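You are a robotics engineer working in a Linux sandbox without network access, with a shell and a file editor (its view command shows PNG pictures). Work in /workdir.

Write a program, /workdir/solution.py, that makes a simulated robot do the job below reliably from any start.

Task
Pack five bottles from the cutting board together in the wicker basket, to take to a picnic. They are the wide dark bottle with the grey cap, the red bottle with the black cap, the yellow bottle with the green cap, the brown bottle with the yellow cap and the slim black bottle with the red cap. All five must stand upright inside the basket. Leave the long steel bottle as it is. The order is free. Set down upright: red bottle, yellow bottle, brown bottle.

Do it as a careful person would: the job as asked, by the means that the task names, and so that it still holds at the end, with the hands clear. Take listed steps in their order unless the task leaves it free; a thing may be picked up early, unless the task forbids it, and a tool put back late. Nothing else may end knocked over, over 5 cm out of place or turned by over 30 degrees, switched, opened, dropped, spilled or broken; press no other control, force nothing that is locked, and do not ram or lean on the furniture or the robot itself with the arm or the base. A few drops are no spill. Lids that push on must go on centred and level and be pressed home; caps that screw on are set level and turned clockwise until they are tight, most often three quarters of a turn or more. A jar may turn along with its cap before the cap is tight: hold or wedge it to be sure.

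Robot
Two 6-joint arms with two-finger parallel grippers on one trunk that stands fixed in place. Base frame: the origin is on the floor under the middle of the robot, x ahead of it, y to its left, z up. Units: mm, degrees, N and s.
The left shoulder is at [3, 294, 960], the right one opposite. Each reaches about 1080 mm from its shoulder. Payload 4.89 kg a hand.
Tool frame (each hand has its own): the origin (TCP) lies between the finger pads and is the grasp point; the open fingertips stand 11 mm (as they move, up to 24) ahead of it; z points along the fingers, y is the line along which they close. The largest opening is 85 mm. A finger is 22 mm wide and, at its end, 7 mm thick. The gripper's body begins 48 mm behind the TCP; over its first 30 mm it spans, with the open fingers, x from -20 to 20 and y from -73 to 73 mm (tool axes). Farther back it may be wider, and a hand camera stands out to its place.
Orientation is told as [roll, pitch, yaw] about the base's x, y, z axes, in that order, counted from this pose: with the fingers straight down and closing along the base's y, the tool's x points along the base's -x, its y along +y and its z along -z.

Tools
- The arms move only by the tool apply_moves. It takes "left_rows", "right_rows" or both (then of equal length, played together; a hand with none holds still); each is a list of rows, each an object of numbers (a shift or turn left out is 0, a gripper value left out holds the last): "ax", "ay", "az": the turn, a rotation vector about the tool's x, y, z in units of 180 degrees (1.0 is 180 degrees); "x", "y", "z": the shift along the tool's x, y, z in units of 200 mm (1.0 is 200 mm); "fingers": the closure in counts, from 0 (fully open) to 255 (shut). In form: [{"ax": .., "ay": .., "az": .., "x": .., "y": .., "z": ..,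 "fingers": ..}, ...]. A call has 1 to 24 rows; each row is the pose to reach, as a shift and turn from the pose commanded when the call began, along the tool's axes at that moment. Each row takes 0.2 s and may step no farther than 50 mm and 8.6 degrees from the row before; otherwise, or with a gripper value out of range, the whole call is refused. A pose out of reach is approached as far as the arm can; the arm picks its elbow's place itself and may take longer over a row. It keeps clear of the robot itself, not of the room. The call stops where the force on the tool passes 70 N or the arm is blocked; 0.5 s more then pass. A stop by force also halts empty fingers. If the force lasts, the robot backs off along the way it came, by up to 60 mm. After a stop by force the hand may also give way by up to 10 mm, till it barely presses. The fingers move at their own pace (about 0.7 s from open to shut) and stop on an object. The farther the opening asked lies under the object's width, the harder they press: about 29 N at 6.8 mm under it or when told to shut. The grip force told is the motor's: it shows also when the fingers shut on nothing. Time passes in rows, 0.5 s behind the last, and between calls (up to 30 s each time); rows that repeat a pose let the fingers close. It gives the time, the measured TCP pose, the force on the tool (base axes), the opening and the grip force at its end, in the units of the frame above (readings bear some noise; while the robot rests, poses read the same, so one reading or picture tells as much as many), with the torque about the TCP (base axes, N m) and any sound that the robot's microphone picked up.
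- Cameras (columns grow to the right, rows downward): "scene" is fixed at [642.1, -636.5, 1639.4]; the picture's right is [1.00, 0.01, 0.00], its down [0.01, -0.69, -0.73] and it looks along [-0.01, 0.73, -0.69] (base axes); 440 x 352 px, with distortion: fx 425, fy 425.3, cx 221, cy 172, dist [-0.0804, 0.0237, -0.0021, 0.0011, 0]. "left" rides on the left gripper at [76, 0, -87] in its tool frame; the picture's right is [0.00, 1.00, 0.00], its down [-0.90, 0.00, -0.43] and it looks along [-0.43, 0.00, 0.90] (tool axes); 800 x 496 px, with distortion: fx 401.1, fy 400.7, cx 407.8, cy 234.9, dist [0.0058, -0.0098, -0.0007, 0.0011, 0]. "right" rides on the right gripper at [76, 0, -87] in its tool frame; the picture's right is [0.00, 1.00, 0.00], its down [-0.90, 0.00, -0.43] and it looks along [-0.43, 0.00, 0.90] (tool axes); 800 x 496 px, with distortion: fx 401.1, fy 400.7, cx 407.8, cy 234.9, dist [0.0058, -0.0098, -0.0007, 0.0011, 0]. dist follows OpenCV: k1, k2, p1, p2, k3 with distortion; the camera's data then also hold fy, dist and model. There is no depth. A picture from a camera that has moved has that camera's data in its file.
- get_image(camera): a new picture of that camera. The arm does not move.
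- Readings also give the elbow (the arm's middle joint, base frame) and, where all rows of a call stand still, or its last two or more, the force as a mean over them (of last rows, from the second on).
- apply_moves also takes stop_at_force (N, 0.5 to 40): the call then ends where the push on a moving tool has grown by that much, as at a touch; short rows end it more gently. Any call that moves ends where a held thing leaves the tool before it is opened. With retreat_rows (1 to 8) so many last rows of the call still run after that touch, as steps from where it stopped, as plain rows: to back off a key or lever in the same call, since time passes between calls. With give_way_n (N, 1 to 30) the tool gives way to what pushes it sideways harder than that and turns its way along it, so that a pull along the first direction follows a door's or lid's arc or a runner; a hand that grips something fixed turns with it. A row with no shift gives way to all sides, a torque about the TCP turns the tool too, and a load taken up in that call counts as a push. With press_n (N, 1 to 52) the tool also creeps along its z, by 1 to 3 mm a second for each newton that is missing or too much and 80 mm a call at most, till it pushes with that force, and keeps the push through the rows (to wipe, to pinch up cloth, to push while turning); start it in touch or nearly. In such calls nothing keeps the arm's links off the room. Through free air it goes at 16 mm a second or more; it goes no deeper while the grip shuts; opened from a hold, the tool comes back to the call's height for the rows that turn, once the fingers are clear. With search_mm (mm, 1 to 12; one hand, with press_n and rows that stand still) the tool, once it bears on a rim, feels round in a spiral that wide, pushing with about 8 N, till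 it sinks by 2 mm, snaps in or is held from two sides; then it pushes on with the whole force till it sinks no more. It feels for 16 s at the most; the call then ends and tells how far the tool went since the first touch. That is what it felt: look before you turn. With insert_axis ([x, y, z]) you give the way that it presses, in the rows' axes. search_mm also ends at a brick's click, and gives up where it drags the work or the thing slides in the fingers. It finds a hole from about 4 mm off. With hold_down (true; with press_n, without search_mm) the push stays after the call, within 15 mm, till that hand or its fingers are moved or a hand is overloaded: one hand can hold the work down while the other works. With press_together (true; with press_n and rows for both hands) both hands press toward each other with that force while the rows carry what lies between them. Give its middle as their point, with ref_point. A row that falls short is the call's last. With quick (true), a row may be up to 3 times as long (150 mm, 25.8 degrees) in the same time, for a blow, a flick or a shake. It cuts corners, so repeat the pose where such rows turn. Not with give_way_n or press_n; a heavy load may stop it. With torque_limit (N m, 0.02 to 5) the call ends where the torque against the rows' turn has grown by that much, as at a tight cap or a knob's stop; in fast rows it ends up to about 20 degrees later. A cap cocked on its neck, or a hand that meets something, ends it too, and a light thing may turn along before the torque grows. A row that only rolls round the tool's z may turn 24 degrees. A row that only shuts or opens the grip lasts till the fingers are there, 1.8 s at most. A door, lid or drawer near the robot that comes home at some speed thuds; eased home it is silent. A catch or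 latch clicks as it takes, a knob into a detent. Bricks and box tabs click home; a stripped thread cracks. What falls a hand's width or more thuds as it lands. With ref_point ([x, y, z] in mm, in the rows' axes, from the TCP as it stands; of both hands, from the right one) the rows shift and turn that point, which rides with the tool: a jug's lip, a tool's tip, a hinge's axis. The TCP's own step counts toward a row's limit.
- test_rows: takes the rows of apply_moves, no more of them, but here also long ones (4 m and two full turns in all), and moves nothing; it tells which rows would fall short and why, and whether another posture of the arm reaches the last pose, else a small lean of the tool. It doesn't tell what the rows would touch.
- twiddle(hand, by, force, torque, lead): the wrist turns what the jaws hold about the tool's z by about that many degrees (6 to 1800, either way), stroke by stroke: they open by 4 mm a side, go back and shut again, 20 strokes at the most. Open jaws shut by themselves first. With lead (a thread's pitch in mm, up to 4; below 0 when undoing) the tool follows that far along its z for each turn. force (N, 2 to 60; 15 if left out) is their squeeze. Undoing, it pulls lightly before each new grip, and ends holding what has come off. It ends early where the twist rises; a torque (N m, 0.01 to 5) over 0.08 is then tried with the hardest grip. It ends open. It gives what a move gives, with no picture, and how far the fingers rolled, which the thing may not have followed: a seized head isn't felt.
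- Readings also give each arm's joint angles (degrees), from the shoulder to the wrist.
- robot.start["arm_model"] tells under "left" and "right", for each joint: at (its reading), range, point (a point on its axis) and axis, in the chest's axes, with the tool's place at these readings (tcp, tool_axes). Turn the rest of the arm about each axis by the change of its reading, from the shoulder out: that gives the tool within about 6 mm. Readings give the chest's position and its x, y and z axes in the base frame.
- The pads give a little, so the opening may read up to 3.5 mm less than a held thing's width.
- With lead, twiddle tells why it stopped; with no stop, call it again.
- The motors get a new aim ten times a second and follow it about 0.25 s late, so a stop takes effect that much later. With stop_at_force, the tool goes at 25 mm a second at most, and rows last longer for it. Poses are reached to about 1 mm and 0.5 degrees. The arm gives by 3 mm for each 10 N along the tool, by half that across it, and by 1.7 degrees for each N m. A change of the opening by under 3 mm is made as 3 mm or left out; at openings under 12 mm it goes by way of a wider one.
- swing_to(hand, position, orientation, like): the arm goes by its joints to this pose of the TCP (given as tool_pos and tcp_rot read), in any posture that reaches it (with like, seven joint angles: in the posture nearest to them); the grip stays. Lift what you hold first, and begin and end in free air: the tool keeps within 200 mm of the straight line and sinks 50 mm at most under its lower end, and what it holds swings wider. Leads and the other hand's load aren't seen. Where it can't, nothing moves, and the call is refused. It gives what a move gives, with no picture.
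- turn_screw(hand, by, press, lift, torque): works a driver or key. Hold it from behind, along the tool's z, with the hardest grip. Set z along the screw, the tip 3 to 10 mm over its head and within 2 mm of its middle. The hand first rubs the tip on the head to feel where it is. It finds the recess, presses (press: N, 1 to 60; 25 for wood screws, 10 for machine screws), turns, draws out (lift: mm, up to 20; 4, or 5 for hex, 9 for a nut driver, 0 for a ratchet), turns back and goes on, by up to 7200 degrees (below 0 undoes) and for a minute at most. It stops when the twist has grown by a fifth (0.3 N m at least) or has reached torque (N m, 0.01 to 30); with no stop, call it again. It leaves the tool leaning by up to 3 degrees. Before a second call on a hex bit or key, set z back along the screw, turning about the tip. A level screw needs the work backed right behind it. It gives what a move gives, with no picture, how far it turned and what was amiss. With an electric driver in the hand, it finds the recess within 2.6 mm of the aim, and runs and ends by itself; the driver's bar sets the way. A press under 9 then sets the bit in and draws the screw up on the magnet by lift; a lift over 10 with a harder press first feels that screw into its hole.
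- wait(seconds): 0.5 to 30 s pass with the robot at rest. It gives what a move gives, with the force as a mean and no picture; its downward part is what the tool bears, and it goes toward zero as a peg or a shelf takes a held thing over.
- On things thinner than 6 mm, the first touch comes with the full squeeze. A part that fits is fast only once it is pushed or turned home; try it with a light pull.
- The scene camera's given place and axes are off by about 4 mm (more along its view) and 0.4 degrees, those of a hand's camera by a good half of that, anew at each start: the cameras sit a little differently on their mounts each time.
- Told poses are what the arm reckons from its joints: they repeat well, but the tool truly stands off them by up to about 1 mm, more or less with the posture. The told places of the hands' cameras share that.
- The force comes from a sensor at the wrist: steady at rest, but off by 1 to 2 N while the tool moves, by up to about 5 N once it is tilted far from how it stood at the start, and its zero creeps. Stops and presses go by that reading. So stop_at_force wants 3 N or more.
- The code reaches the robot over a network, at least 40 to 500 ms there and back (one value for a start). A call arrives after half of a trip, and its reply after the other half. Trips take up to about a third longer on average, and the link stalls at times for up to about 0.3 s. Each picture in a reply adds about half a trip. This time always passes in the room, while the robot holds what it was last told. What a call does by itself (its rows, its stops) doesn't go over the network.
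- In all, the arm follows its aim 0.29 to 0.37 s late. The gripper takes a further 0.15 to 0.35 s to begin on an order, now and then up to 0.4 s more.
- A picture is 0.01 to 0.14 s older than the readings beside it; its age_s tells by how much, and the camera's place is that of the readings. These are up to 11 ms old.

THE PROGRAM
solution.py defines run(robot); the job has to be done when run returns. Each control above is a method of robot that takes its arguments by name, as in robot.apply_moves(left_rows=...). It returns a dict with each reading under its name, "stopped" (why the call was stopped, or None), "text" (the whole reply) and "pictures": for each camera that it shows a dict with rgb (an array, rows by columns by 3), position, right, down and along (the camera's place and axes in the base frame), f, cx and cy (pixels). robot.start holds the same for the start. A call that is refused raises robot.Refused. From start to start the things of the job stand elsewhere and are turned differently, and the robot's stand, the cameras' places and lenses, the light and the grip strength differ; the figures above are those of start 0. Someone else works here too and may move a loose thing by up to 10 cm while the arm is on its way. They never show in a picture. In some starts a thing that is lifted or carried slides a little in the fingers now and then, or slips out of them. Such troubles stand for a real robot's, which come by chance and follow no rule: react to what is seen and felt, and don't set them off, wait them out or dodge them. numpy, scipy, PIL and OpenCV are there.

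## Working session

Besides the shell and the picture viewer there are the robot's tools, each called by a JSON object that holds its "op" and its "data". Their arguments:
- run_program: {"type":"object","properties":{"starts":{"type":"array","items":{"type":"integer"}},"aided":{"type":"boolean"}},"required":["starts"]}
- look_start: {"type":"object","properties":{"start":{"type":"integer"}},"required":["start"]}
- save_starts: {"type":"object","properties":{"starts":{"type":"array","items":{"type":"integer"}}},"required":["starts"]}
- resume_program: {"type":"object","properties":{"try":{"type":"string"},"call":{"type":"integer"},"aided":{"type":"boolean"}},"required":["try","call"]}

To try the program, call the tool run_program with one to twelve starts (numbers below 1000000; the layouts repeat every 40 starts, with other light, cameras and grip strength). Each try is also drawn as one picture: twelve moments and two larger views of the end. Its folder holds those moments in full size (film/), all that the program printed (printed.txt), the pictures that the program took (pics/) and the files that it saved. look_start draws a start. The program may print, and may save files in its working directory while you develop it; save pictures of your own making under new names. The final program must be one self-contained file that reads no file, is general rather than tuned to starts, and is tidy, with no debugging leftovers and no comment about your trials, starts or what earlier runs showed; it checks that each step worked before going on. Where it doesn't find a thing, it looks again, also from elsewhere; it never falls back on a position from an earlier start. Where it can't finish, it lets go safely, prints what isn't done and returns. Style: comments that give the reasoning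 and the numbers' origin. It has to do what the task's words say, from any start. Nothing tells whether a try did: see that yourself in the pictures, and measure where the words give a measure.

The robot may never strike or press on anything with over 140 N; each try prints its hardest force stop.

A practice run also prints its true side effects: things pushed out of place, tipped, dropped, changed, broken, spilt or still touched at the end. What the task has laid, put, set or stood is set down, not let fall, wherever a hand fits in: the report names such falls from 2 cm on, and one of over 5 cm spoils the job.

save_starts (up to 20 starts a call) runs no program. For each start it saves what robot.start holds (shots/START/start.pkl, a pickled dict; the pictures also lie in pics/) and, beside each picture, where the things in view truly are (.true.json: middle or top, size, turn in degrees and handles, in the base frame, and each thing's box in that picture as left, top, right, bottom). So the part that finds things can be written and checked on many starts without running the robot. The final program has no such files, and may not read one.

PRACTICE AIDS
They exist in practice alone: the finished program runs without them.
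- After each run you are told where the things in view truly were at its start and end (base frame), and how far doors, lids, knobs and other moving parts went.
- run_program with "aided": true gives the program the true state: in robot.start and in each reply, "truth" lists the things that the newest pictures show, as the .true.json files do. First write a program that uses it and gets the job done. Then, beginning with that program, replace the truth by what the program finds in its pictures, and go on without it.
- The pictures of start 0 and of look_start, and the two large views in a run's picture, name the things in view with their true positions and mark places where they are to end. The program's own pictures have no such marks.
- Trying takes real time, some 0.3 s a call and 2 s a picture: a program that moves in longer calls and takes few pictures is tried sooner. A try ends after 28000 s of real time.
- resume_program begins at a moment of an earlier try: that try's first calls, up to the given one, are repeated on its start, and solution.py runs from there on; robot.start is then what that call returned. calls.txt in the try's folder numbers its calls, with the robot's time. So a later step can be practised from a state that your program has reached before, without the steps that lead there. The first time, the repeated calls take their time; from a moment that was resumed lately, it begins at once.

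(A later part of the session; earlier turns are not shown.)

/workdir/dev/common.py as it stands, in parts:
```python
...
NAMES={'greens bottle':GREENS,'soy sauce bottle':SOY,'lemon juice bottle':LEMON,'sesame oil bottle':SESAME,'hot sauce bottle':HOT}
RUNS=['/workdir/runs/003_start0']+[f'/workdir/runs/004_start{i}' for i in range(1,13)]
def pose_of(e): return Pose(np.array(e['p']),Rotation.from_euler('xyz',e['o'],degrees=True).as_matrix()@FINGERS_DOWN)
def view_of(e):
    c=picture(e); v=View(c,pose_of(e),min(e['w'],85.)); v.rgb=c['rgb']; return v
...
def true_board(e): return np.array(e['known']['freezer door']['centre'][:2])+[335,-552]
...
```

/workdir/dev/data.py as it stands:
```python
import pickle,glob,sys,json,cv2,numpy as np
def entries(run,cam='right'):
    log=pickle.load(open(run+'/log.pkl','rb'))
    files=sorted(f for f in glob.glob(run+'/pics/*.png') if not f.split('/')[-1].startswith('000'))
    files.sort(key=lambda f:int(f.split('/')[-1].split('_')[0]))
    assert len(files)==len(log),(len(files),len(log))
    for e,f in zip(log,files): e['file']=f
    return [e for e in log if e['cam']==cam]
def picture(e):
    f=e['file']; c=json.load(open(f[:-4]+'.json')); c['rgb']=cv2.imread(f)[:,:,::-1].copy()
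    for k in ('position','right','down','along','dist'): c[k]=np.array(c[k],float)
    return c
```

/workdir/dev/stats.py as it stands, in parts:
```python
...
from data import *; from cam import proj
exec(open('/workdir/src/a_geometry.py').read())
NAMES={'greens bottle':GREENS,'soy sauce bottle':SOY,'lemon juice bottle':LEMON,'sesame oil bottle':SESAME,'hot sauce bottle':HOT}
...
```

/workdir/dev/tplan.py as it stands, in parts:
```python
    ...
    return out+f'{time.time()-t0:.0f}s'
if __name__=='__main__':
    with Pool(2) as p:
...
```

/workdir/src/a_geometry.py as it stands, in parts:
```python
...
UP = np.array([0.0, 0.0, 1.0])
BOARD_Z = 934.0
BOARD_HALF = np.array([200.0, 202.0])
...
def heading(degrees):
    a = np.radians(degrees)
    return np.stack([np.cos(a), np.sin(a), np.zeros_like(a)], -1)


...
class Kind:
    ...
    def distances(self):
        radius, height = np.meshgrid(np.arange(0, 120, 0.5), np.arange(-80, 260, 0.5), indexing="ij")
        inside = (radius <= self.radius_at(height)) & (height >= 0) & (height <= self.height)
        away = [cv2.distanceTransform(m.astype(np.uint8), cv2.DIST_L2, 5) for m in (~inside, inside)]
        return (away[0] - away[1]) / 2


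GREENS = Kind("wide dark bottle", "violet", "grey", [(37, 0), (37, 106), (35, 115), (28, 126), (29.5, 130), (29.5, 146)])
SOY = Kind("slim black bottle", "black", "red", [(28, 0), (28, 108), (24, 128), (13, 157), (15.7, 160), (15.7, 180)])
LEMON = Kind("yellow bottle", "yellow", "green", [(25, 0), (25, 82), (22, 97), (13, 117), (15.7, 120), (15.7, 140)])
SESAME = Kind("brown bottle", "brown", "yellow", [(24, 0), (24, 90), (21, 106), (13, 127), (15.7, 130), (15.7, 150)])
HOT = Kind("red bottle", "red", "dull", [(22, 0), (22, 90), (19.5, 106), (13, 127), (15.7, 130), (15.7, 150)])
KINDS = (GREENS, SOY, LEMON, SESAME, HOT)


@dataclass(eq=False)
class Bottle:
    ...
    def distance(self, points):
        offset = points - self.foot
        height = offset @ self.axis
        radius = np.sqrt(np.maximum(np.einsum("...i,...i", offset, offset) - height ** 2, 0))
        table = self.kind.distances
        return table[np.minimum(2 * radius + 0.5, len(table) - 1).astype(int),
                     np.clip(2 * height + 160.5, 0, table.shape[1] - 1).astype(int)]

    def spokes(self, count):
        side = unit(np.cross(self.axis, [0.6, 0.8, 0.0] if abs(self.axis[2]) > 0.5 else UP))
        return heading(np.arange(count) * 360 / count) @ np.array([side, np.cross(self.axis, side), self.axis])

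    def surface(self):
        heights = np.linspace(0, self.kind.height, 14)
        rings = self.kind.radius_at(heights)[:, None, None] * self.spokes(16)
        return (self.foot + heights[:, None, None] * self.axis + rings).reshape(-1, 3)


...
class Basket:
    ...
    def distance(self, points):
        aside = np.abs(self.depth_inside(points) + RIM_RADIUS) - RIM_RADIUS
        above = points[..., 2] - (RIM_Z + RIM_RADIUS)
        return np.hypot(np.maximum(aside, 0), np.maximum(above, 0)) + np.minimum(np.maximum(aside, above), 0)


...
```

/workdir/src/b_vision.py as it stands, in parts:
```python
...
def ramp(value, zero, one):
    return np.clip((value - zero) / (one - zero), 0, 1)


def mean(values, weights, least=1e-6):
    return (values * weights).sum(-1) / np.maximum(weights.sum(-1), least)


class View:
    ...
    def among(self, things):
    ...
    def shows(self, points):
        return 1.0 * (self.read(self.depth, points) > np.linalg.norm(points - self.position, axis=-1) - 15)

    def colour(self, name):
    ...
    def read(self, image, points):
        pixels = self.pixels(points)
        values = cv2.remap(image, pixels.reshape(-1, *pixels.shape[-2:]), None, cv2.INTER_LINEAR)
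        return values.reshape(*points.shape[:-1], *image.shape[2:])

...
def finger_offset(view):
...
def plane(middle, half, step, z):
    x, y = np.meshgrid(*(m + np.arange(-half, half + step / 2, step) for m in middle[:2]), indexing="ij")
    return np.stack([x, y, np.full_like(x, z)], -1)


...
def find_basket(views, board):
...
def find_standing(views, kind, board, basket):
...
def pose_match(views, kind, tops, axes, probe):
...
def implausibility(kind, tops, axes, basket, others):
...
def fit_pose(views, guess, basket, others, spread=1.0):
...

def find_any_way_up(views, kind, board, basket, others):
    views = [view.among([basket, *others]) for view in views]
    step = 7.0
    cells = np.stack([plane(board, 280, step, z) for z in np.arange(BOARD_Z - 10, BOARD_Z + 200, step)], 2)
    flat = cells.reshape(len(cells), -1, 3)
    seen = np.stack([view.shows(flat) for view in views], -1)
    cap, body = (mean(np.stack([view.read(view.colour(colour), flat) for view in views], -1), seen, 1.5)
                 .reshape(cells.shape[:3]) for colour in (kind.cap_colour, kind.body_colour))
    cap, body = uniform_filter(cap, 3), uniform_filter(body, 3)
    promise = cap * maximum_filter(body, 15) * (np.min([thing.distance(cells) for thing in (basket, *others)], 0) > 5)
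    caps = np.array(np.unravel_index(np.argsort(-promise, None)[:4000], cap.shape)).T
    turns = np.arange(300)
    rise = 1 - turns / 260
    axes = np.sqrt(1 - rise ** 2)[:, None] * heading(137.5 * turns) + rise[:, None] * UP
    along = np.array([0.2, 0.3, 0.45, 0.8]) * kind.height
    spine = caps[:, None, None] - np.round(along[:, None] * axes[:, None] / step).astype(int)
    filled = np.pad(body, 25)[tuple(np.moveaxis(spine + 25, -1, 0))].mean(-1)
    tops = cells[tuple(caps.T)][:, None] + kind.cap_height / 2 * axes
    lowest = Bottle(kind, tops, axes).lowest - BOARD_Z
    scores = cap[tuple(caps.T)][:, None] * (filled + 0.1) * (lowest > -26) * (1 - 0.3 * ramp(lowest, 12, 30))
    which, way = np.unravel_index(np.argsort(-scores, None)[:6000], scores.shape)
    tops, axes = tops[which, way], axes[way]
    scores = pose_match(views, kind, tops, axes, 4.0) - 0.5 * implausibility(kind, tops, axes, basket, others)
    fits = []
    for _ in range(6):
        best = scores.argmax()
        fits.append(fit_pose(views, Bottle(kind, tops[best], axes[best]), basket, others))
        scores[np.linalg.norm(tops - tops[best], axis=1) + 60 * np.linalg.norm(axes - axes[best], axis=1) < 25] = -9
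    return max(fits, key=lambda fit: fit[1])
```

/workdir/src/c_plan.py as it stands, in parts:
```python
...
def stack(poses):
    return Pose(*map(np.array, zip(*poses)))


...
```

View /workdir/dev/o.png

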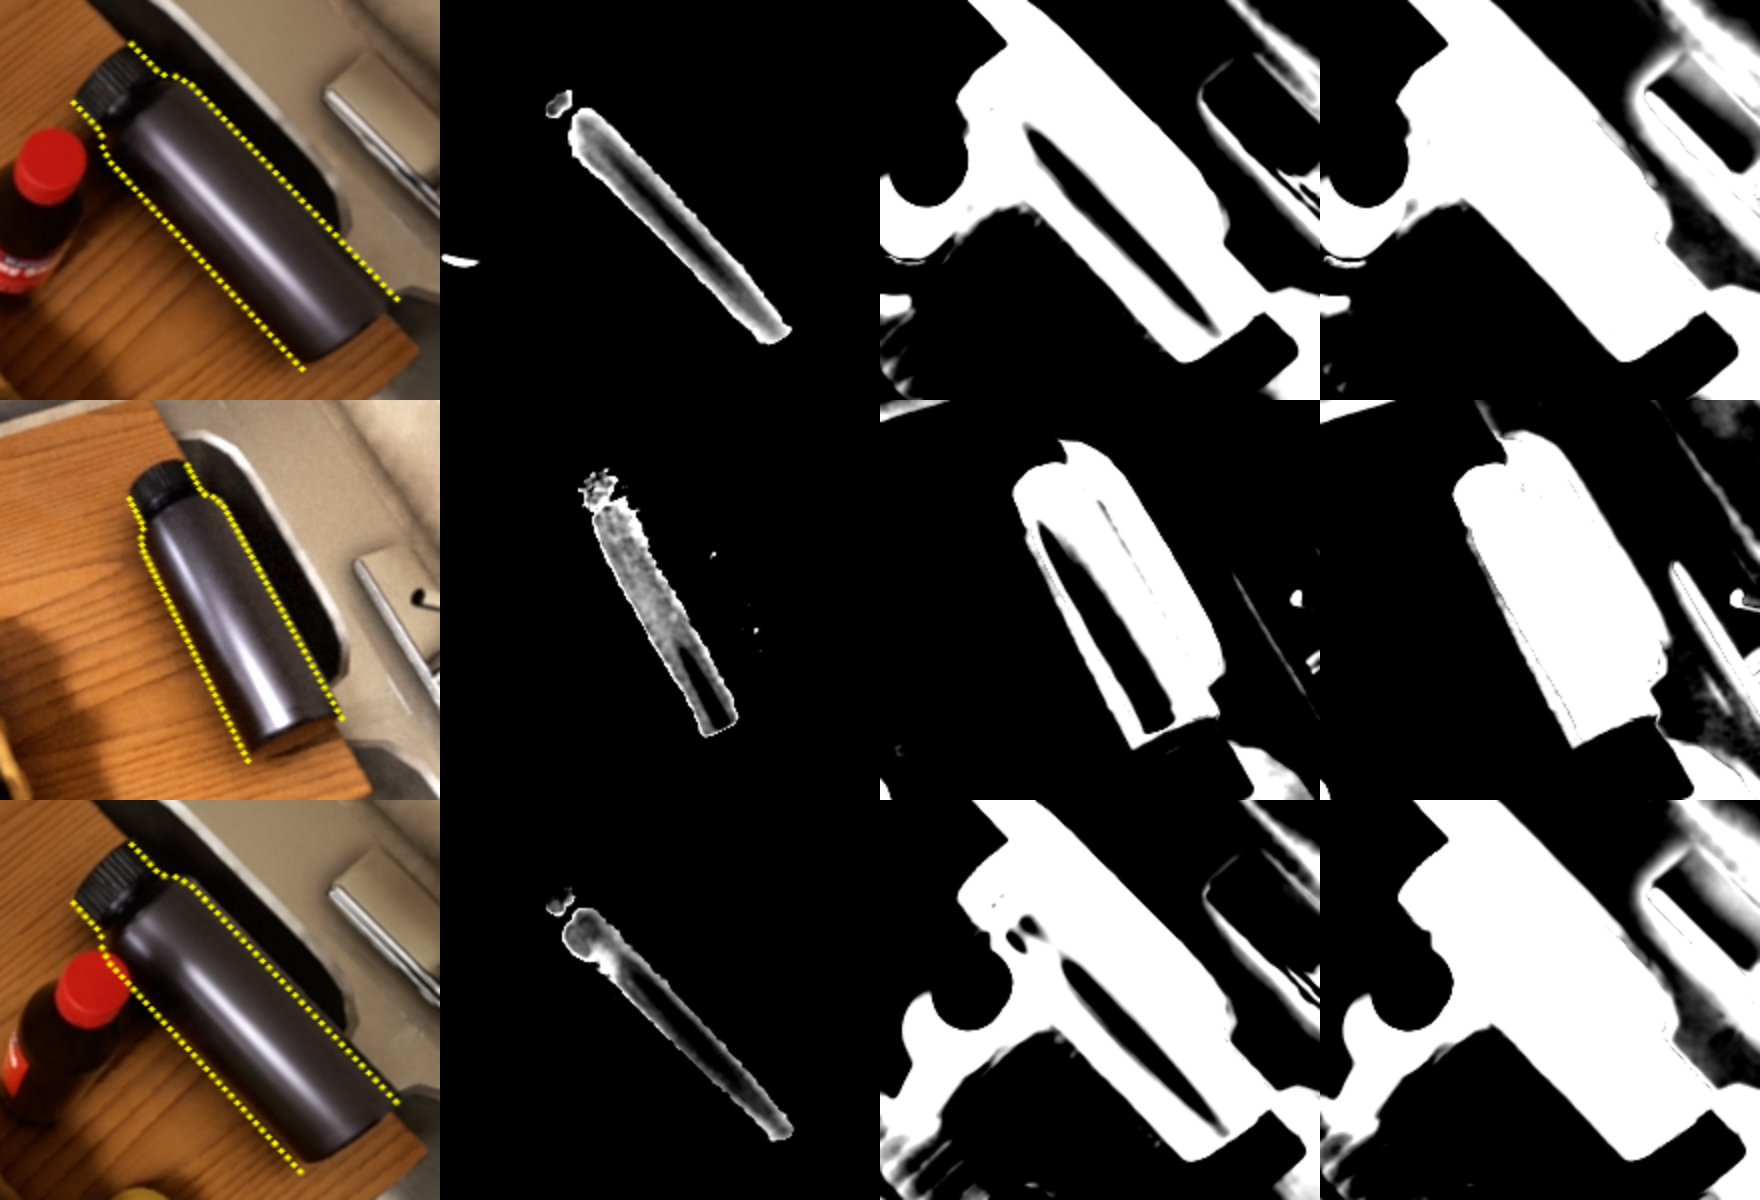

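```bash
cd /workdir && python - <<'E'
s=open('/workdir/src/a_geometry.py').read()
s=s.replace("KINDS = (GREENS, SOY, LEMON, SESAME, HOT)\n",'''KINDS = (GREENS, SOY, LEMON, SESAME, HOT)
STEEL = Kind("steel bottle", "dull", "black", [(35, 0), (35, 188), (31, 201), (24, 208), (26, 210), (26, 235)])
''').replace("np.arange(-80, 260, 0.5)","np.arange(-80, 320, 0.5)").replace("heights = np.linspace(0, self.kind.height, 14)","heights = np.linspace(0, self.kind.height, int(self.kind.height / 10))").replace("self.spokes(16)","self.spokes(int(self.kind.radius / 1.5))")
open('/workdir/src/a_geometry.py','w').write(s)
s=open('/workdir/src/b_vision.py').read()
a=s.index("def find_any_way_up")
s=s[:a]+'''def best_fit(views, kind, tops, axes, promise, basket, others):
    chosen = np.unravel_index(np.argsort(-promise, None)[:6000], promise.shape)
    tops, axes = tops[chosen], axes[chosen[1]]
    scores = pose_match(views, kind, tops, axes, 4.0) - 0.5 * implausibility(kind, tops, axes, basket, others)
    fits = []
    for _ in range(6):
        best = scores.argmax()
        fits.append(fit_pose(views, Bottle(kind, tops[best], axes[best]), basket, others))
        scores[np.linalg.norm(tops - tops[best], axis=1) + 60 * np.linalg.norm(axes - axes[best], axis=1) < 25] = -9
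    return max(fits, key=lambda fit: fit[1])


def share_of(colour, views, points):
    flat = points.reshape(len(points), -1, 3)
    shares, seen = (np.stack(parts, -1) for parts in zip(*((v.read(v.colour(colour), flat), v.shows(flat)) for v in views)))
    return mean(shares, seen, 1.5).reshape(points.shape[:-1])


def find_steel(views, board, basket, others):
    views = [view.among([basket, *others]) for view in views]
    axes = heading(np.arange(0.0, 360, 10))
    middles = plane(board, 180, 7.0, BOARD_Z + STEEL.radius).reshape(-1, 1, 3)
    promise = share_of("dull", views, middles[:, :, None] + np.linspace(-100, 100, 5)[:, None] * axes[:, None]).mean(-1)
    promise *= np.all([np.abs(middles[..., :2] + end * axes[:, :2] - board) < BOARD_HALF for end in (-90, 90)], (0, -1))
    return best_fit(views, STEEL, middles + STEEL.height / 2 * axes, axes, promise, basket, others)


def find_any_way_up(views, kind, board, basket, others):
    views = [view.among([basket, *others]) for view in views]
    step = 7.0
    cells = np.stack([plane(board, 280, step, z) for z in np.arange(BOARD_Z - 10, BOARD_Z + 200, step)], 2)
    vacant = np.min([thing.distance(cells) for thing in (basket, *others)], 0) > 5
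    cap, body = (uniform_filter(vacant * share_of(colour, views, cells), 3) for colour in (kind.cap_colour, kind.body_colour))
    caps = np.array(np.unravel_index(np.argsort(-cap * maximum_filter(body, 15), None)[:6000], cap.shape)).T
    rise = 1 - np.arange(300) / 260
    axes = np.sqrt(1 - rise ** 2)[:, None] * heading(137.5 * np.arange(300)) + rise[:, None] * UP
    along = np.array([0.2, 0.3, 0.45, 0.8]) * kind.height
    spine = caps[:, None, None] - np.round(along[:, None] * axes[:, None] / step).astype(int)
    filled = np.pad(body, 25)[tuple(np.moveaxis(spine + 25, -1, 0))].mean(-1)
    tops = cells[tuple(caps.T)][:, None] + kind.cap_height / 2 * axes
    lowest = Bottle(kind, tops, axes).lowest - BOARD_Z
    promise = cap[tuple(caps.T)][:, None] * (filled + 0.1) * (lowest > -26) * (1 - 0.3 * ramp(lowest, 12, 30))
    return best_fit(views, kind, tops, axes, promise, basket, others)
'''
open('/workdir/src/b_vision.py','w').write(s)
E
cat > dev/tfall.py <<'E'
import sys,time; sys.path.insert(0,'/workdir/dev')
from common import *
from multiprocessing import Pool
np.set_printoptions(precision=0,suppress=True,linewidth=200)
CASES=[f'010_start{s}' for s in (50,51,52,53,54,55,56,57,58,59,80,81)]+['006_start16','006_start14','006_start17']
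def load(r):
    E=[e for e in entries('/workdir/runs/'+r) if e['p'][2]>1350][::-1]; U=[]
    for e in E[:8]:
        if all(np.linalg.norm(np.subtract(e['p'],u['p']))>30 for u in U): U.append(e)
    V=[view_of(e) for e in U]; off=np.median([finger_offset(v) for v in V])
    for v in V: v.position-=off*v.pose.R[:,1]
    return U,V
def do(r):
    E,V=load(r); e=E[0]; board=true_board(e); basket=find_basket(V,board)[0]; out=r+f' {len(V)} views'; T={NAMES[n]:t for n,t in e['known'].items() if n in NAMES}
    up={k:b for k in KINDS if (b:=find_standing(V,k,board,basket))}
    t0=time.time(); st,s=find_steel(V,board,basket,up.values()); out+=f" steel {s:.2f} {st.middle-e['known']['steel bottle']['centre']} {st.axis*100} {time.time()-t0:.1f}s"
    for k in KINDS:
        O=[o for o in up.values() if o.kind is not k]+[st]; sS=0
        if k in up: sS=pose_match([v.among([basket,*O]) for v in V],k,up[k].top[None],UP[None],0)[0]
        if k in up and T[k]['tilt']<3: out+=f' | {k.name[:3]} {sS:.2f}'; 
        if k in up and T[k]['tilt']<3 and sS>0.7 and k is not GREENS: continue
        b,s=find_any_way_up(V,k,board,basket,O)
        az=np.degrees(np.arctan2(b.axis[1],b.axis[0]))
        out+=f"\n   {k.name:18s} stand {sS:.2f} s {s:.2f} err {b.middle-T[k]['centre']} lean {b.lean:.0f}/{T[k]['tilt']} az {az:.0f} daz {(az-T[k]['yaw'])%180-90:.0f} low {b.lowest-934:.0f}"
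    return out
if __name__=='__main__':
    with Pool(2) as p:
        for o in p.imap(do,CASES): print(o,flush=True)
E
OMP_NUM_THREADS=1 python dev/tfall.py
```

```text
010_start50 5 views steel 0.78 [5. 7. 1.] [  0. 100.  -0.] 1.5s | wid 0.72
   wide dark bottle   stand 0.72 s 0.79 err [10.  4.  7.] lean 9/0 az -172 daz 78 low 0 | sli 0.87 | yel 0.68
   yellow bottle      stand 0.68 s 0.70 err [2. 5. 1.] lean 1/0 az -121 daz 56 low 0 | bro 0.90 | red 0.89
010_start51 4 views steel 0.79 [0. 1. 1.] [ -0. 100.  -0.] 1.2s | wid 0.64
   wide dark bottle   stand 0.64 s 0.76 err [-5. -3.  3.] lean 5/0 az 32 daz 55 low 5 | sli 0.86
   yellow bottle      stand 0.00 s 0.62 err [-2. -1.  0.] lean 90/90 az 66 daz -0 low 0 | bro 0.79 | red 0.92
010_start52 4 views steel 0.74 [-20. -11.  28.] [ -7. 100.   3.] 1.4s
   wide dark bottle   stand 0.00 s 0.49 err [-96.  60. 239.] lean 28/108 az 139 daz 11 low -0 | sli 0.86 | yel 0.82 | bro 0.84 | red 0.74
010_start53 4 views steel 0.80 [4. 3. 1.] [ -1. 100.   0.] 1.3s | wid 0.86
   wide dark bottle   stand 0.86 s 0.88 err [-1. -1.  2.] lean 0/0 az 39 daz 15 low 6 | sli 0.82
   yellow bottle      stand 0.00 s 0.86 err [ 2. -1.  2.] lean 31/31 az -176 daz 30 low 0 | bro 0.80 | red 0.94
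010_start54 4 views steel 0.84 [1. 2. 3.] [ -0. 100.   0.] 1.3s | wid 0.73
   wide dark bottle   stand 0.73 s 0.36 err [ -5.  -9. -32.] lean 7/0 az 21 daz -0 low -32 | sli 0.90 | yel 0.86 | bro 0.86 | red 0.98
010_start55 5 views steel 0.69 [14. 12.  2.] [14. 99.  0.] 1.6s | wid 0.78
   wide dark bottle   stand 0.78 s 0.79 err [0. 3. 2.] lean 0/0 az -179 daz 70 low 0 | sli 0.81 | yel 0.87
   brown bottle       stand 0.00 s 0.44 err [2. 9. 0.] lean 90/90 az 66 daz 1 low 0 | red 0.77
010_start56 5 views steel 0.75 [-6. -4.  0.] [ -0. 100.  -0.] 1.6s | wid 0.60
   wide dark bottle   stand 0.60 s 0.27 err [257.  65.  15.] lean 88/0 az -79 daz 17 low 52 | sli 0.80
   yellow bottle      stand 0.00 s 0.51 err [-4. -4.  1.] lean 95/90 az 89 daz -1 low 0 | bro 0.82 | red 0.75
010_start57 5 views steel 0.78 [6. 4. 2.] [ -1. 100.   1.] 1.7s | wid 0.74
   wide dark bottle   stand 0.74 s 0.80 err [6. 1. 4.] lean 4/0 az -171 daz 75 low 0 | sli 0.87 | yel 0.68
   yellow bottle      stand 0.68 s 0.71 err [1. 0. 1.] lean 0/0 az -32 daz 85 low 6 | bro 0.67
   brown bottle       stand 0.67 s 0.70 err [2. 3. 1.] lean 2/0 az 102 daz 18 low 0
   red bottle         stand 0.55 s 0.59 err [18. 60. 56.] lean 16/90 az 67 daz -21 low -0
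010_start58 5 views steel 0.78 [3. 2. 1.] [ -1. 100.  -0.] 1.8s | wid 0.85
   wide dark bottle   stand 0.85 s 0.85 err [ 2. -1.  2.] lean 0/0 az 144 daz 49 low -0 | sli 0.86 | yel 0.88 | bro 0.66
   brown bottle       stand 0.66 s 0.72 err [ 3. -5.  2.] lean 4/0 az 109 daz -68 low 0
   red bottle         stand 0.43 s 0.56 err [2. 2. 2.] lean 94/90 az 62 daz -1 low 0
010_start59 4 views steel 0.77 [-0.  3.  1.] [ -1. 100.  -0.] 1.4s | wid 0.71
   wide dark bottle   stand 0.71 s 0.77 err [-2.  3.  6.] lean 4/0 az -60 daz -45 low 7 | sli 0.72
   yellow bottle      stand 0.36 s 0.89 err [0. 2. 4.] lean 55/56 az -173 daz -7 low 5 | bro 0.63
   brown bottle       stand 0.63 s 0.80 err [-6.  5.  1.] lean 6/0 az -41 daz -19 low 4 | red 0.82
010_start80 4 views steel 0.80 [-1.  3.  1.] [  1. 100.  -0.] 1.3s | wid 0.72
   wide dark bottle   stand 0.72 s 0.78 err [1. 2. 2.] lean 1/0 az 90 daz 72 low 5
   slim black bottle  stand 0.44 s 0.81 err [3. 3. 2.] lean 41/41 az 161 daz -78 low 3
   yellow bottle      stand 0.81 s 0.87 err [2. 5. 1.] lean 4/4 az -88 daz -37 low 5
   brown bottle       stand 0.00 s 0.56 err [ 9. 10.  1.] lean 6/2 az -132 daz 79 low 5
   red bottle         stand 0.66 s 0.53 err [ 42. -49.   1.] lean 19/20 az 142 daz 44 low 5
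010_start81 5 views steel 0.77 [-3.  4.  1.] [ -0. 100.  -0.] 1.6s | wid 0.76
   wide dark bottle   stand 0.76 s 0.80 err [6. 6. 8.] lean 11/0 az -151 daz 86 low 0 | sli 0.90 | yel 0.81
   brown bottle       stand 0.00 s 0.44 err [-36. 216.  42.] lean 45/90 az -169 daz -85 low 0 | red 0.86
006_start16 4 views steel 0.85 [-0.  1.  1.] [ -0. 100.  -0.] 1.3s | wid 0.89
   wide dark bottle   stand 0.89 s 0.90 err [-2. -1.  2.] lean 1/0 az -113 daz -77 low 5 | sli 0.86
   yellow bottle      stand 0.00 s 0.58 err [-1. -1. -0.] lean 90/90 az 39 daz 0 low -0 | bro 0.67
   brown bottle       stand 0.67 s 0.82 err [-5.  5.  1.] lean 5/0 az -48 daz 86 low 4 | red 0.87
006_start14 1 views steel 0.83 [2. 3. 1.] [  0. 100.  -0.] 0.3s
   wide dark bottle   stand 0.00 s 0.83 err [-1. -1.  7.] lean 45/50 az -144 daz 8 low 5
   slim black bottle  stand 0.00 s 0.85 err [ 1. -1.  2.] lean 1/0 az 41 daz -65 low 6
   yellow bottle      stand 0.00 s 0.89 err [4. 6. 2.] lean 5/0 az -122 daz -1 low 5
   brown bottle       stand 0.00 s 0.75 err [3. 9. 3.] lean 8/0 az -93 daz -86 low 5
   red bottle         stand 0.00 s 0.93 err [ 25.  37. -53.] lean 90/0 az 59 daz 37 low 0
006_start17 3 views steel 0.80 [4. 4. 1.] [ -0. 100.  -0.] 1.0s | wid 0.65
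   wide dark bottle   stand 0.65 s 0.90 err [1. 9. 6.] lean 7/0 az -100 daz -62 low 6
   slim black bottle  stand 0.24 s 0.69 err [ 3. -0.  2.] lean 89/90 az 23 daz 2 low 0 | yel 0.84 | bro 0.83 | red 0.79
```

```bash
cd /workdir && wc -l src/*.py dev/*.py && cat src/a_geometry.py
```

```text
   293 src/a_geometry.py
   349 src/b_vision.py
   246 src/c_plan.py
    59 src/d_hand.py
   244 src/e_job.py
    70 dev/aided.py
    21 dev/cam.py
    19 dev/common.py
    22 dev/conf.py
    12 dev/data.py
    31 dev/dropper.py
    27 dev/exp1.py
    33 dev/kin.py
  1036 dev/last_solution.py
     9 dev/list.py
    13 dev/mont.py
    67 dev/spy.py
    46 dev/stats.py
    12 dev/t1.py
     3 dev/t2.py
    26 dev/t3.py
    14 dev/t4.py
    14 dev/t5.py
    20 dev/t6.py
    21 dev/t7.py
    20 dev/t8.py
     7 dev/t9.py
    28 dev/tfall.py
    39 dev/tplan.py
  2801 total
"""Pack five bottles from the cutting board upright into the wicker basket."""

import copy
import functools
import itertools
from dataclasses import dataclass
from typing import NamedTuple

import cv2
import numpy as np
from scipy.ndimage import maximum_filter, uniform_filter
from scipy.optimize import minimize
from scipy.sparse.csgraph import dijkstra
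from scipy.spatial.transform import Rotation

UP = np.array([0.0, 0.0, 1.0])
BOARD_Z = 934.0
BOARD_HALF = np.array([200.0, 202.0])
FRIDGE_GAP = 58.0
BASKET_FLOOR_Z = BOARD_Z + 5
RIM_Z = BOARD_Z + 97
BASKET_HALF = np.array([92.3, 67.5])
BASKET_CORNER = 26.0
RIM_RADIUS = 5.2


def unit(v):
    return v / np.linalg.norm(v, axis=-1, keepdims=True)


def heading(degrees):
    a = np.radians(degrees)
    return np.stack([np.cos(a), np.sin(a), np.zeros_like(a)], -1)


def rounded_box(points, half, corner=0.0, middle=(0, 0, 0)):
    """Signed distance from a centred box with rounded corners, in any dimension."""
    beyond = [np.abs(points[..., i] - middle[i]) - (half[i] - corner) for i in range(len(half))]
    outside = np.sqrt(sum(np.maximum(b, 0) ** 2 for b in beyond))
    return outside + np.minimum(functools.reduce(np.maximum, beyond), 0) - corner


class Kind:
    def __init__(self, name, body_colour, cap_colour, outline):
        self.name, self.body_colour, self.cap_colour = name, body_colour, cap_colour
        self.outline = np.array(outline, float)
        self.radius = self.outline[0, 0]
        self.cap_radius, self.height = self.outline[-1]
        self.cap_height = self.height - self.outline[-2, 1]
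        self.grip_depth = min(10.0, self.cap_height - 10)

    def radius_at(self, height):
        return np.interp(height, self.outline[:, 1], self.outline[:, 0])

    def distances(self):
        radius, height = np.meshgrid(np.arange(0, 120, 0.5), np.arange(-80, 320, 0.5), indexing="ij")
        inside = (radius <= self.radius_at(height)) & (height >= 0) & (height <= self.height)
        away = [cv2.distanceTransform(m.astype(np.uint8), cv2.DIST_L2, 5) for m in (~inside, inside)]
        return (away[0] - away[1]) / 2


GREENS = Kind("wide dark bottle", "violet", "grey", [(37, 0), (37, 106), (35, 115), (28, 126), (29.5, 130), (29.5, 146)])
SOY = Kind("slim black bottle", "black", "red", [(28, 0), (28, 108), (24, 128), (13, 157), (15.7, 160), (15.7, 180)])
LEMON = Kind("yellow bottle", "yellow", "green", [(25, 0), (25, 82), (22, 97), (13, 117), (15.7, 120), (15.7, 140)])
SESAME = Kind("brown bottle", "brown", "yellow", [(24, 0), (24, 90), (21, 106), (13, 127), (15.7, 130), (15.7, 150)])
HOT = Kind("red bottle", "red", "dull", [(22, 0), (22, 90), (19.5, 106), (13, 127), (15.7, 130), (15.7, 150)])
KINDS = (GREENS, SOY, LEMON, SESAME, HOT)
STEEL = Kind("steel bottle", "dull", "black", [(35, 0), (35, 188), (31, 201), (24, 208), (26, 210), (26, 235)])


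@dataclass(eq=False)
class Bottle:
    kind: Kind
    top: np.ndarray
    axis: np.ndarray

    @classmethod
    def standing(cls, kind, xy, floor):
        return cls(kind, np.array([xy[0], xy[1], floor + kind.height]), UP)

    @property
    def foot(self):
        return self.top - self.kind.height * self.axis

    @property
    def lean(self):
        return np.degrees(np.arccos(np.clip(self.axis[2], -1, 1)))

    @property
    def middle(self):
        return self.top - self.kind.height / 2 * self.axis

    @property
    def lowest(self):
        radii, heights = self.kind.outline.T
        rise = self.axis[..., 2:]
        return self.foot[..., 2] + (heights * rise - radii * np.sqrt(np.maximum(1 - rise ** 2, 0))).min(-1)

    def distance(self, points):
        offset = points - self.foot
        height = offset @ self.axis
        radius = np.sqrt(np.maximum(np.einsum("...i,...i", offset, offset) - height ** 2, 0))
        table = self.kind.distances
        return table[np.minimum(2 * radius + 0.5, len(table) - 1).astype(int),
                     np.clip(2 * height + 160.5, 0, table.shape[1] - 1).astype(int)]

    def spokes(self, count):
        side = unit(np.cross(self.axis, [0.6, 0.8, 0.0] if abs(self.axis[2]) > 0.5 else UP))
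        return heading(np.arange(count) * 360 / count) @ np.array([side, np.cross(self.axis, side), self.axis])

    def surface(self):
        heights = np.linspace(0, self.kind.height, int(self.kind.height / 10))
        rings = self.kind.radius_at(heights)[:, None, None] * self.spokes(int(self.kind.radius / 1.5))
        return (self.foot + heights[:, None, None] * self.axis + rings).reshape(-1, 3)


@dataclass(eq=False)
class Basket:
    middle: np.ndarray
    yaw: float

    @property
    def axes(self):
        return heading(np.array([self.yaw, self.yaw + 90]))[:, :2]

    def local(self, points):
        return (points[..., :2] - self.middle) @ self.axes.T

    def world(self, local):
        return self.middle + local @ self.axes

    def floor(self, point):
        return BASKET_FLOOR_Z if self.depth_inside(point) > 0 else BOARD_Z

    def depth_inside(self, points):
        return -rounded_box(self.local(points), BASKET_HALF, BASKET_CORNER)

    def ring(self, beyond, count):
        """Places all round the basket, that far beyond the inner side of its wall."""
        local = heading((np.arange(count) + 0.5) * 360 / count)[:, :2] * (BASKET_HALF + beyond)
        for _ in range(8):
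            local -= unit(local) * (rounded_box(local, BASKET_HALF, BASKET_CORNER) - beyond)[:, None]
        return self.world(local)

    def surface(self):
        ring = self.ring(RIM_RADIUS, 72)
        return np.vstack([np.c_[ring, np.full(len(ring), z)] for z in np.arange(RIM_Z, BOARD_Z, -10)])

    def distance(self, points):
        aside = np.abs(self.depth_inside(points) + RIM_RADIUS) - RIM_RADIUS
        above = points[..., 2] - (RIM_Z + RIM_RADIUS)
        return np.hypot(np.maximum(aside, 0), np.maximum(above, 0)) + np.minimum(np.maximum(aside, above), 0)


@dataclass(eq=False)
class Block:
    low: np.ndarray
    high: np.ndarray

    def distance(self, points):
        return rounded_box(points, (self.high - self.low) / 2, middle=(self.low + self.high) / 2)


def room_blocks(board):
    def block(x, y, top):
        return Block(np.array([board[0] + x[0], board[1] + y[0], 0]), np.array([board[0] + x[1], board[1] + y[1], top]))
    wall = BOARD_HALF[1] + FRIDGE_GAP
    return [block((-260, 600), (-1500, wall), BOARD_Z),
            block((-380, 600), (wall, 1500), 1900),
            block((130, 600), (-350, 110), BOARD_Z + 85),
            block((230, 600), (-1500, wall), BOARD_Z + 170),
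            block((-260, 600), (-1500, -430), BOARD_Z + 170)]


class Pose(NamedTuple):
    p: np.ndarray
    R: np.ndarray

    def at(self, index):
        return Pose(self.p[index], self.R[index])

    def shifted(self, by):
        return Pose(self.p + by, self.R)

    def carry(self, bottle):
        return Bottle(bottle.kind, self.p + self.R @ bottle.top, self.R @ bottle.axis)

    def relative(self, bottle):
        return Bottle(bottle.kind, (bottle.top - self.p) @ self.R, bottle.axis @ self.R)


FINGERS_DOWN = np.diag([-1.0, 1.0, -1.0])


def hand_axes(azimuth, tilt):
    ahead = heading(azimuth)
    sin, cos = (f(np.radians(tilt))[..., None] for f in (np.sin, np.cos))
    x, z = cos * ahead + sin * UP, sin * ahead - cos * UP
    return np.stack([x, np.cross(z, x), z], -1)


def turn_between(a, b):
    return Rotation.from_matrix(a.R.T @ b.R).as_rotvec(degrees=True)


def tilting(a, b):
    normal = np.cross(a, b)
    return Rotation.from_rotvec(unit(normal + 1e-12) * np.arctan2(np.linalg.norm(normal), a @ b)).as_matrix()


def about_z(degrees):
    return np.stack([heading(degrees), heading(degrees + 90), 0 * heading(degrees) + UP], -1)


def blend(a, b, shares):
    turns = Rotation.from_rotvec(shares[:, None] * turn_between(a, b), degrees=True)
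    return Pose(a.p + shares[:, None] * (b.p - a.p), a.R @ turns.as_matrix())


SHOULDER = np.array([60.0, -420.0, 960.0])
UPPER_ARM, FOREARM, WRIST_ASIDE, WRIST_AHEAD, TOOL_LENGTH = 425.0, 392.0, 134.0, 100.0, 242.1
LINK_RADIUS = 50.0


def solve_arm(pose):
    def dot(a, b):
        return np.einsum("...i,...i", a, b)
    x, z = pose.R[..., 0], pose.R[..., 2]
    wrist = pose.p - TOOL_LENGTH * z - SHOULDER
    pan = np.arctan2(wrist[..., 1], wrist[..., 0]) - np.arcsin(
        WRIST_ASIDE / np.maximum(np.hypot(wrist[..., 0], wrist[..., 1]), WRIST_ASIDE))
    ahead, left = heading(np.degrees(pan)), heading(np.degrees(pan) + 90)
    link = unit(np.cross(z, left) + 1e-9)
    knuckle = wrist - WRIST_AHEAD * link
    out, up = dot(knuckle, ahead), knuckle[..., 2]
    bend = np.arccos(np.clip((out ** 2 + up ** 2 - UPPER_ARM ** 2 - FOREARM ** 2) / (2 * UPPER_ARM * FOREARM), -1, 1))
    lift = np.arctan2(out, up) - np.arctan2(FOREARM * np.sin(bend), UPPER_ARM + FOREARM * np.cos(bend))
    pitch = lift + bend - np.arctan2(-link[..., 2], dot(link, ahead))
    swivel = np.arccos(np.clip(dot(z, left), -1, 1))
    roll = np.arctan2(dot(np.cross(x, link), z), -dot(link, x))
    joints = np.degrees(np.stack([pan, lift, 0 * pan, bend, pitch, swivel, roll], -1))
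    elbow = UPPER_ARM * (np.sin(lift)[..., None] * ahead + np.cos(lift)[..., None] * UP)
    forearm_end = knuckle - WRIST_ASIDE * left
    chain = [wrist - 10 * z, knuckle + 15 * left, forearm_end - 20 * left, elbow]
    links = [a + s * (b - a) for a, b in zip(chain, chain[1:]) for s in np.linspace(0, 1, 6)]
    return joints, SHOULDER + np.stack(links, -2)


def reachable(pose, spare=0.0):
    joints = solve_arm(pose)[0]
    low = np.array([-100, -60, -90, 12, -10, 26, -169]) + spare
    high = np.array([100, 100, 90, 138, 208, 154, 171]) - spare * np.array([1, 1, 1, 1, 1, 1, 0.5])
    return ((joints > low) & (joints < high)).all(-1)


def box_skin(x, y, z):
    sides = [np.linspace(a, b, int((b - a) / 9) + 2) for a, b in (x, y, z)]
    grid = np.stack(np.meshgrid(*sides, indexing="ij"), -1)
    skin = np.ones(grid.shape[:3], bool)
    skin[1:-1, 1:-1, 1:-1] = False
    return grid[skin]


def finger_boxes(opening):
    inner = opening / 2
    tip = 11 + np.sqrt(57.5 ** 2 - (inner - 5.7) ** 2) - 44
    return [((-11, 11), (inner, inner + 8), (tip - 8, tip)),
            ((-12, 12), (inner, inner + 16), (tip - 38, tip - 8)),
            ((-14, 14), (inner + 4, inner + 32), (tip - 58, tip - 40)),
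            ((-20, 20), (min(inner, 10), inner + 14), (-78, tip - 46)),
            ((-14, 14), (30, max(inner + 32, 68)), (-94, tip - 62))]


@functools.lru_cache(maxsize=None)
def hand_points(opening):
    finger = np.vstack([box_skin(*box) for box in finger_boxes(opening)])
    rings = [radius * heading(np.arange(0, 360, 15)) + z * UP
             for radius, z in [(28, -80), (38, -90)] + [(41, z) for z in range(-105, -240, -20)]]
    return np.vstack([finger, finger * [1, -1, 1], *rings,
                      box_skin((-56, -48), (-22, 22), (-126, -72)),
                      box_skin((85, 103), (-24, 24), (-118, -74))])


def gauge(poses, points):
    cloud = poses.p[..., None, :] + points @ np.swapaxes(poses.R, -1, -2)
    links = solve_arm(poses)[1]
    return functools.cache(
        lambda thing: np.minimum(thing.distance(cloud).min(-1), thing.distance(links).min(-1) - LINK_RADIUS))


def clearances(poses, points, obstacles):
    return np.stack(list(map(gauge(poses, points), obstacles)), -1)
```

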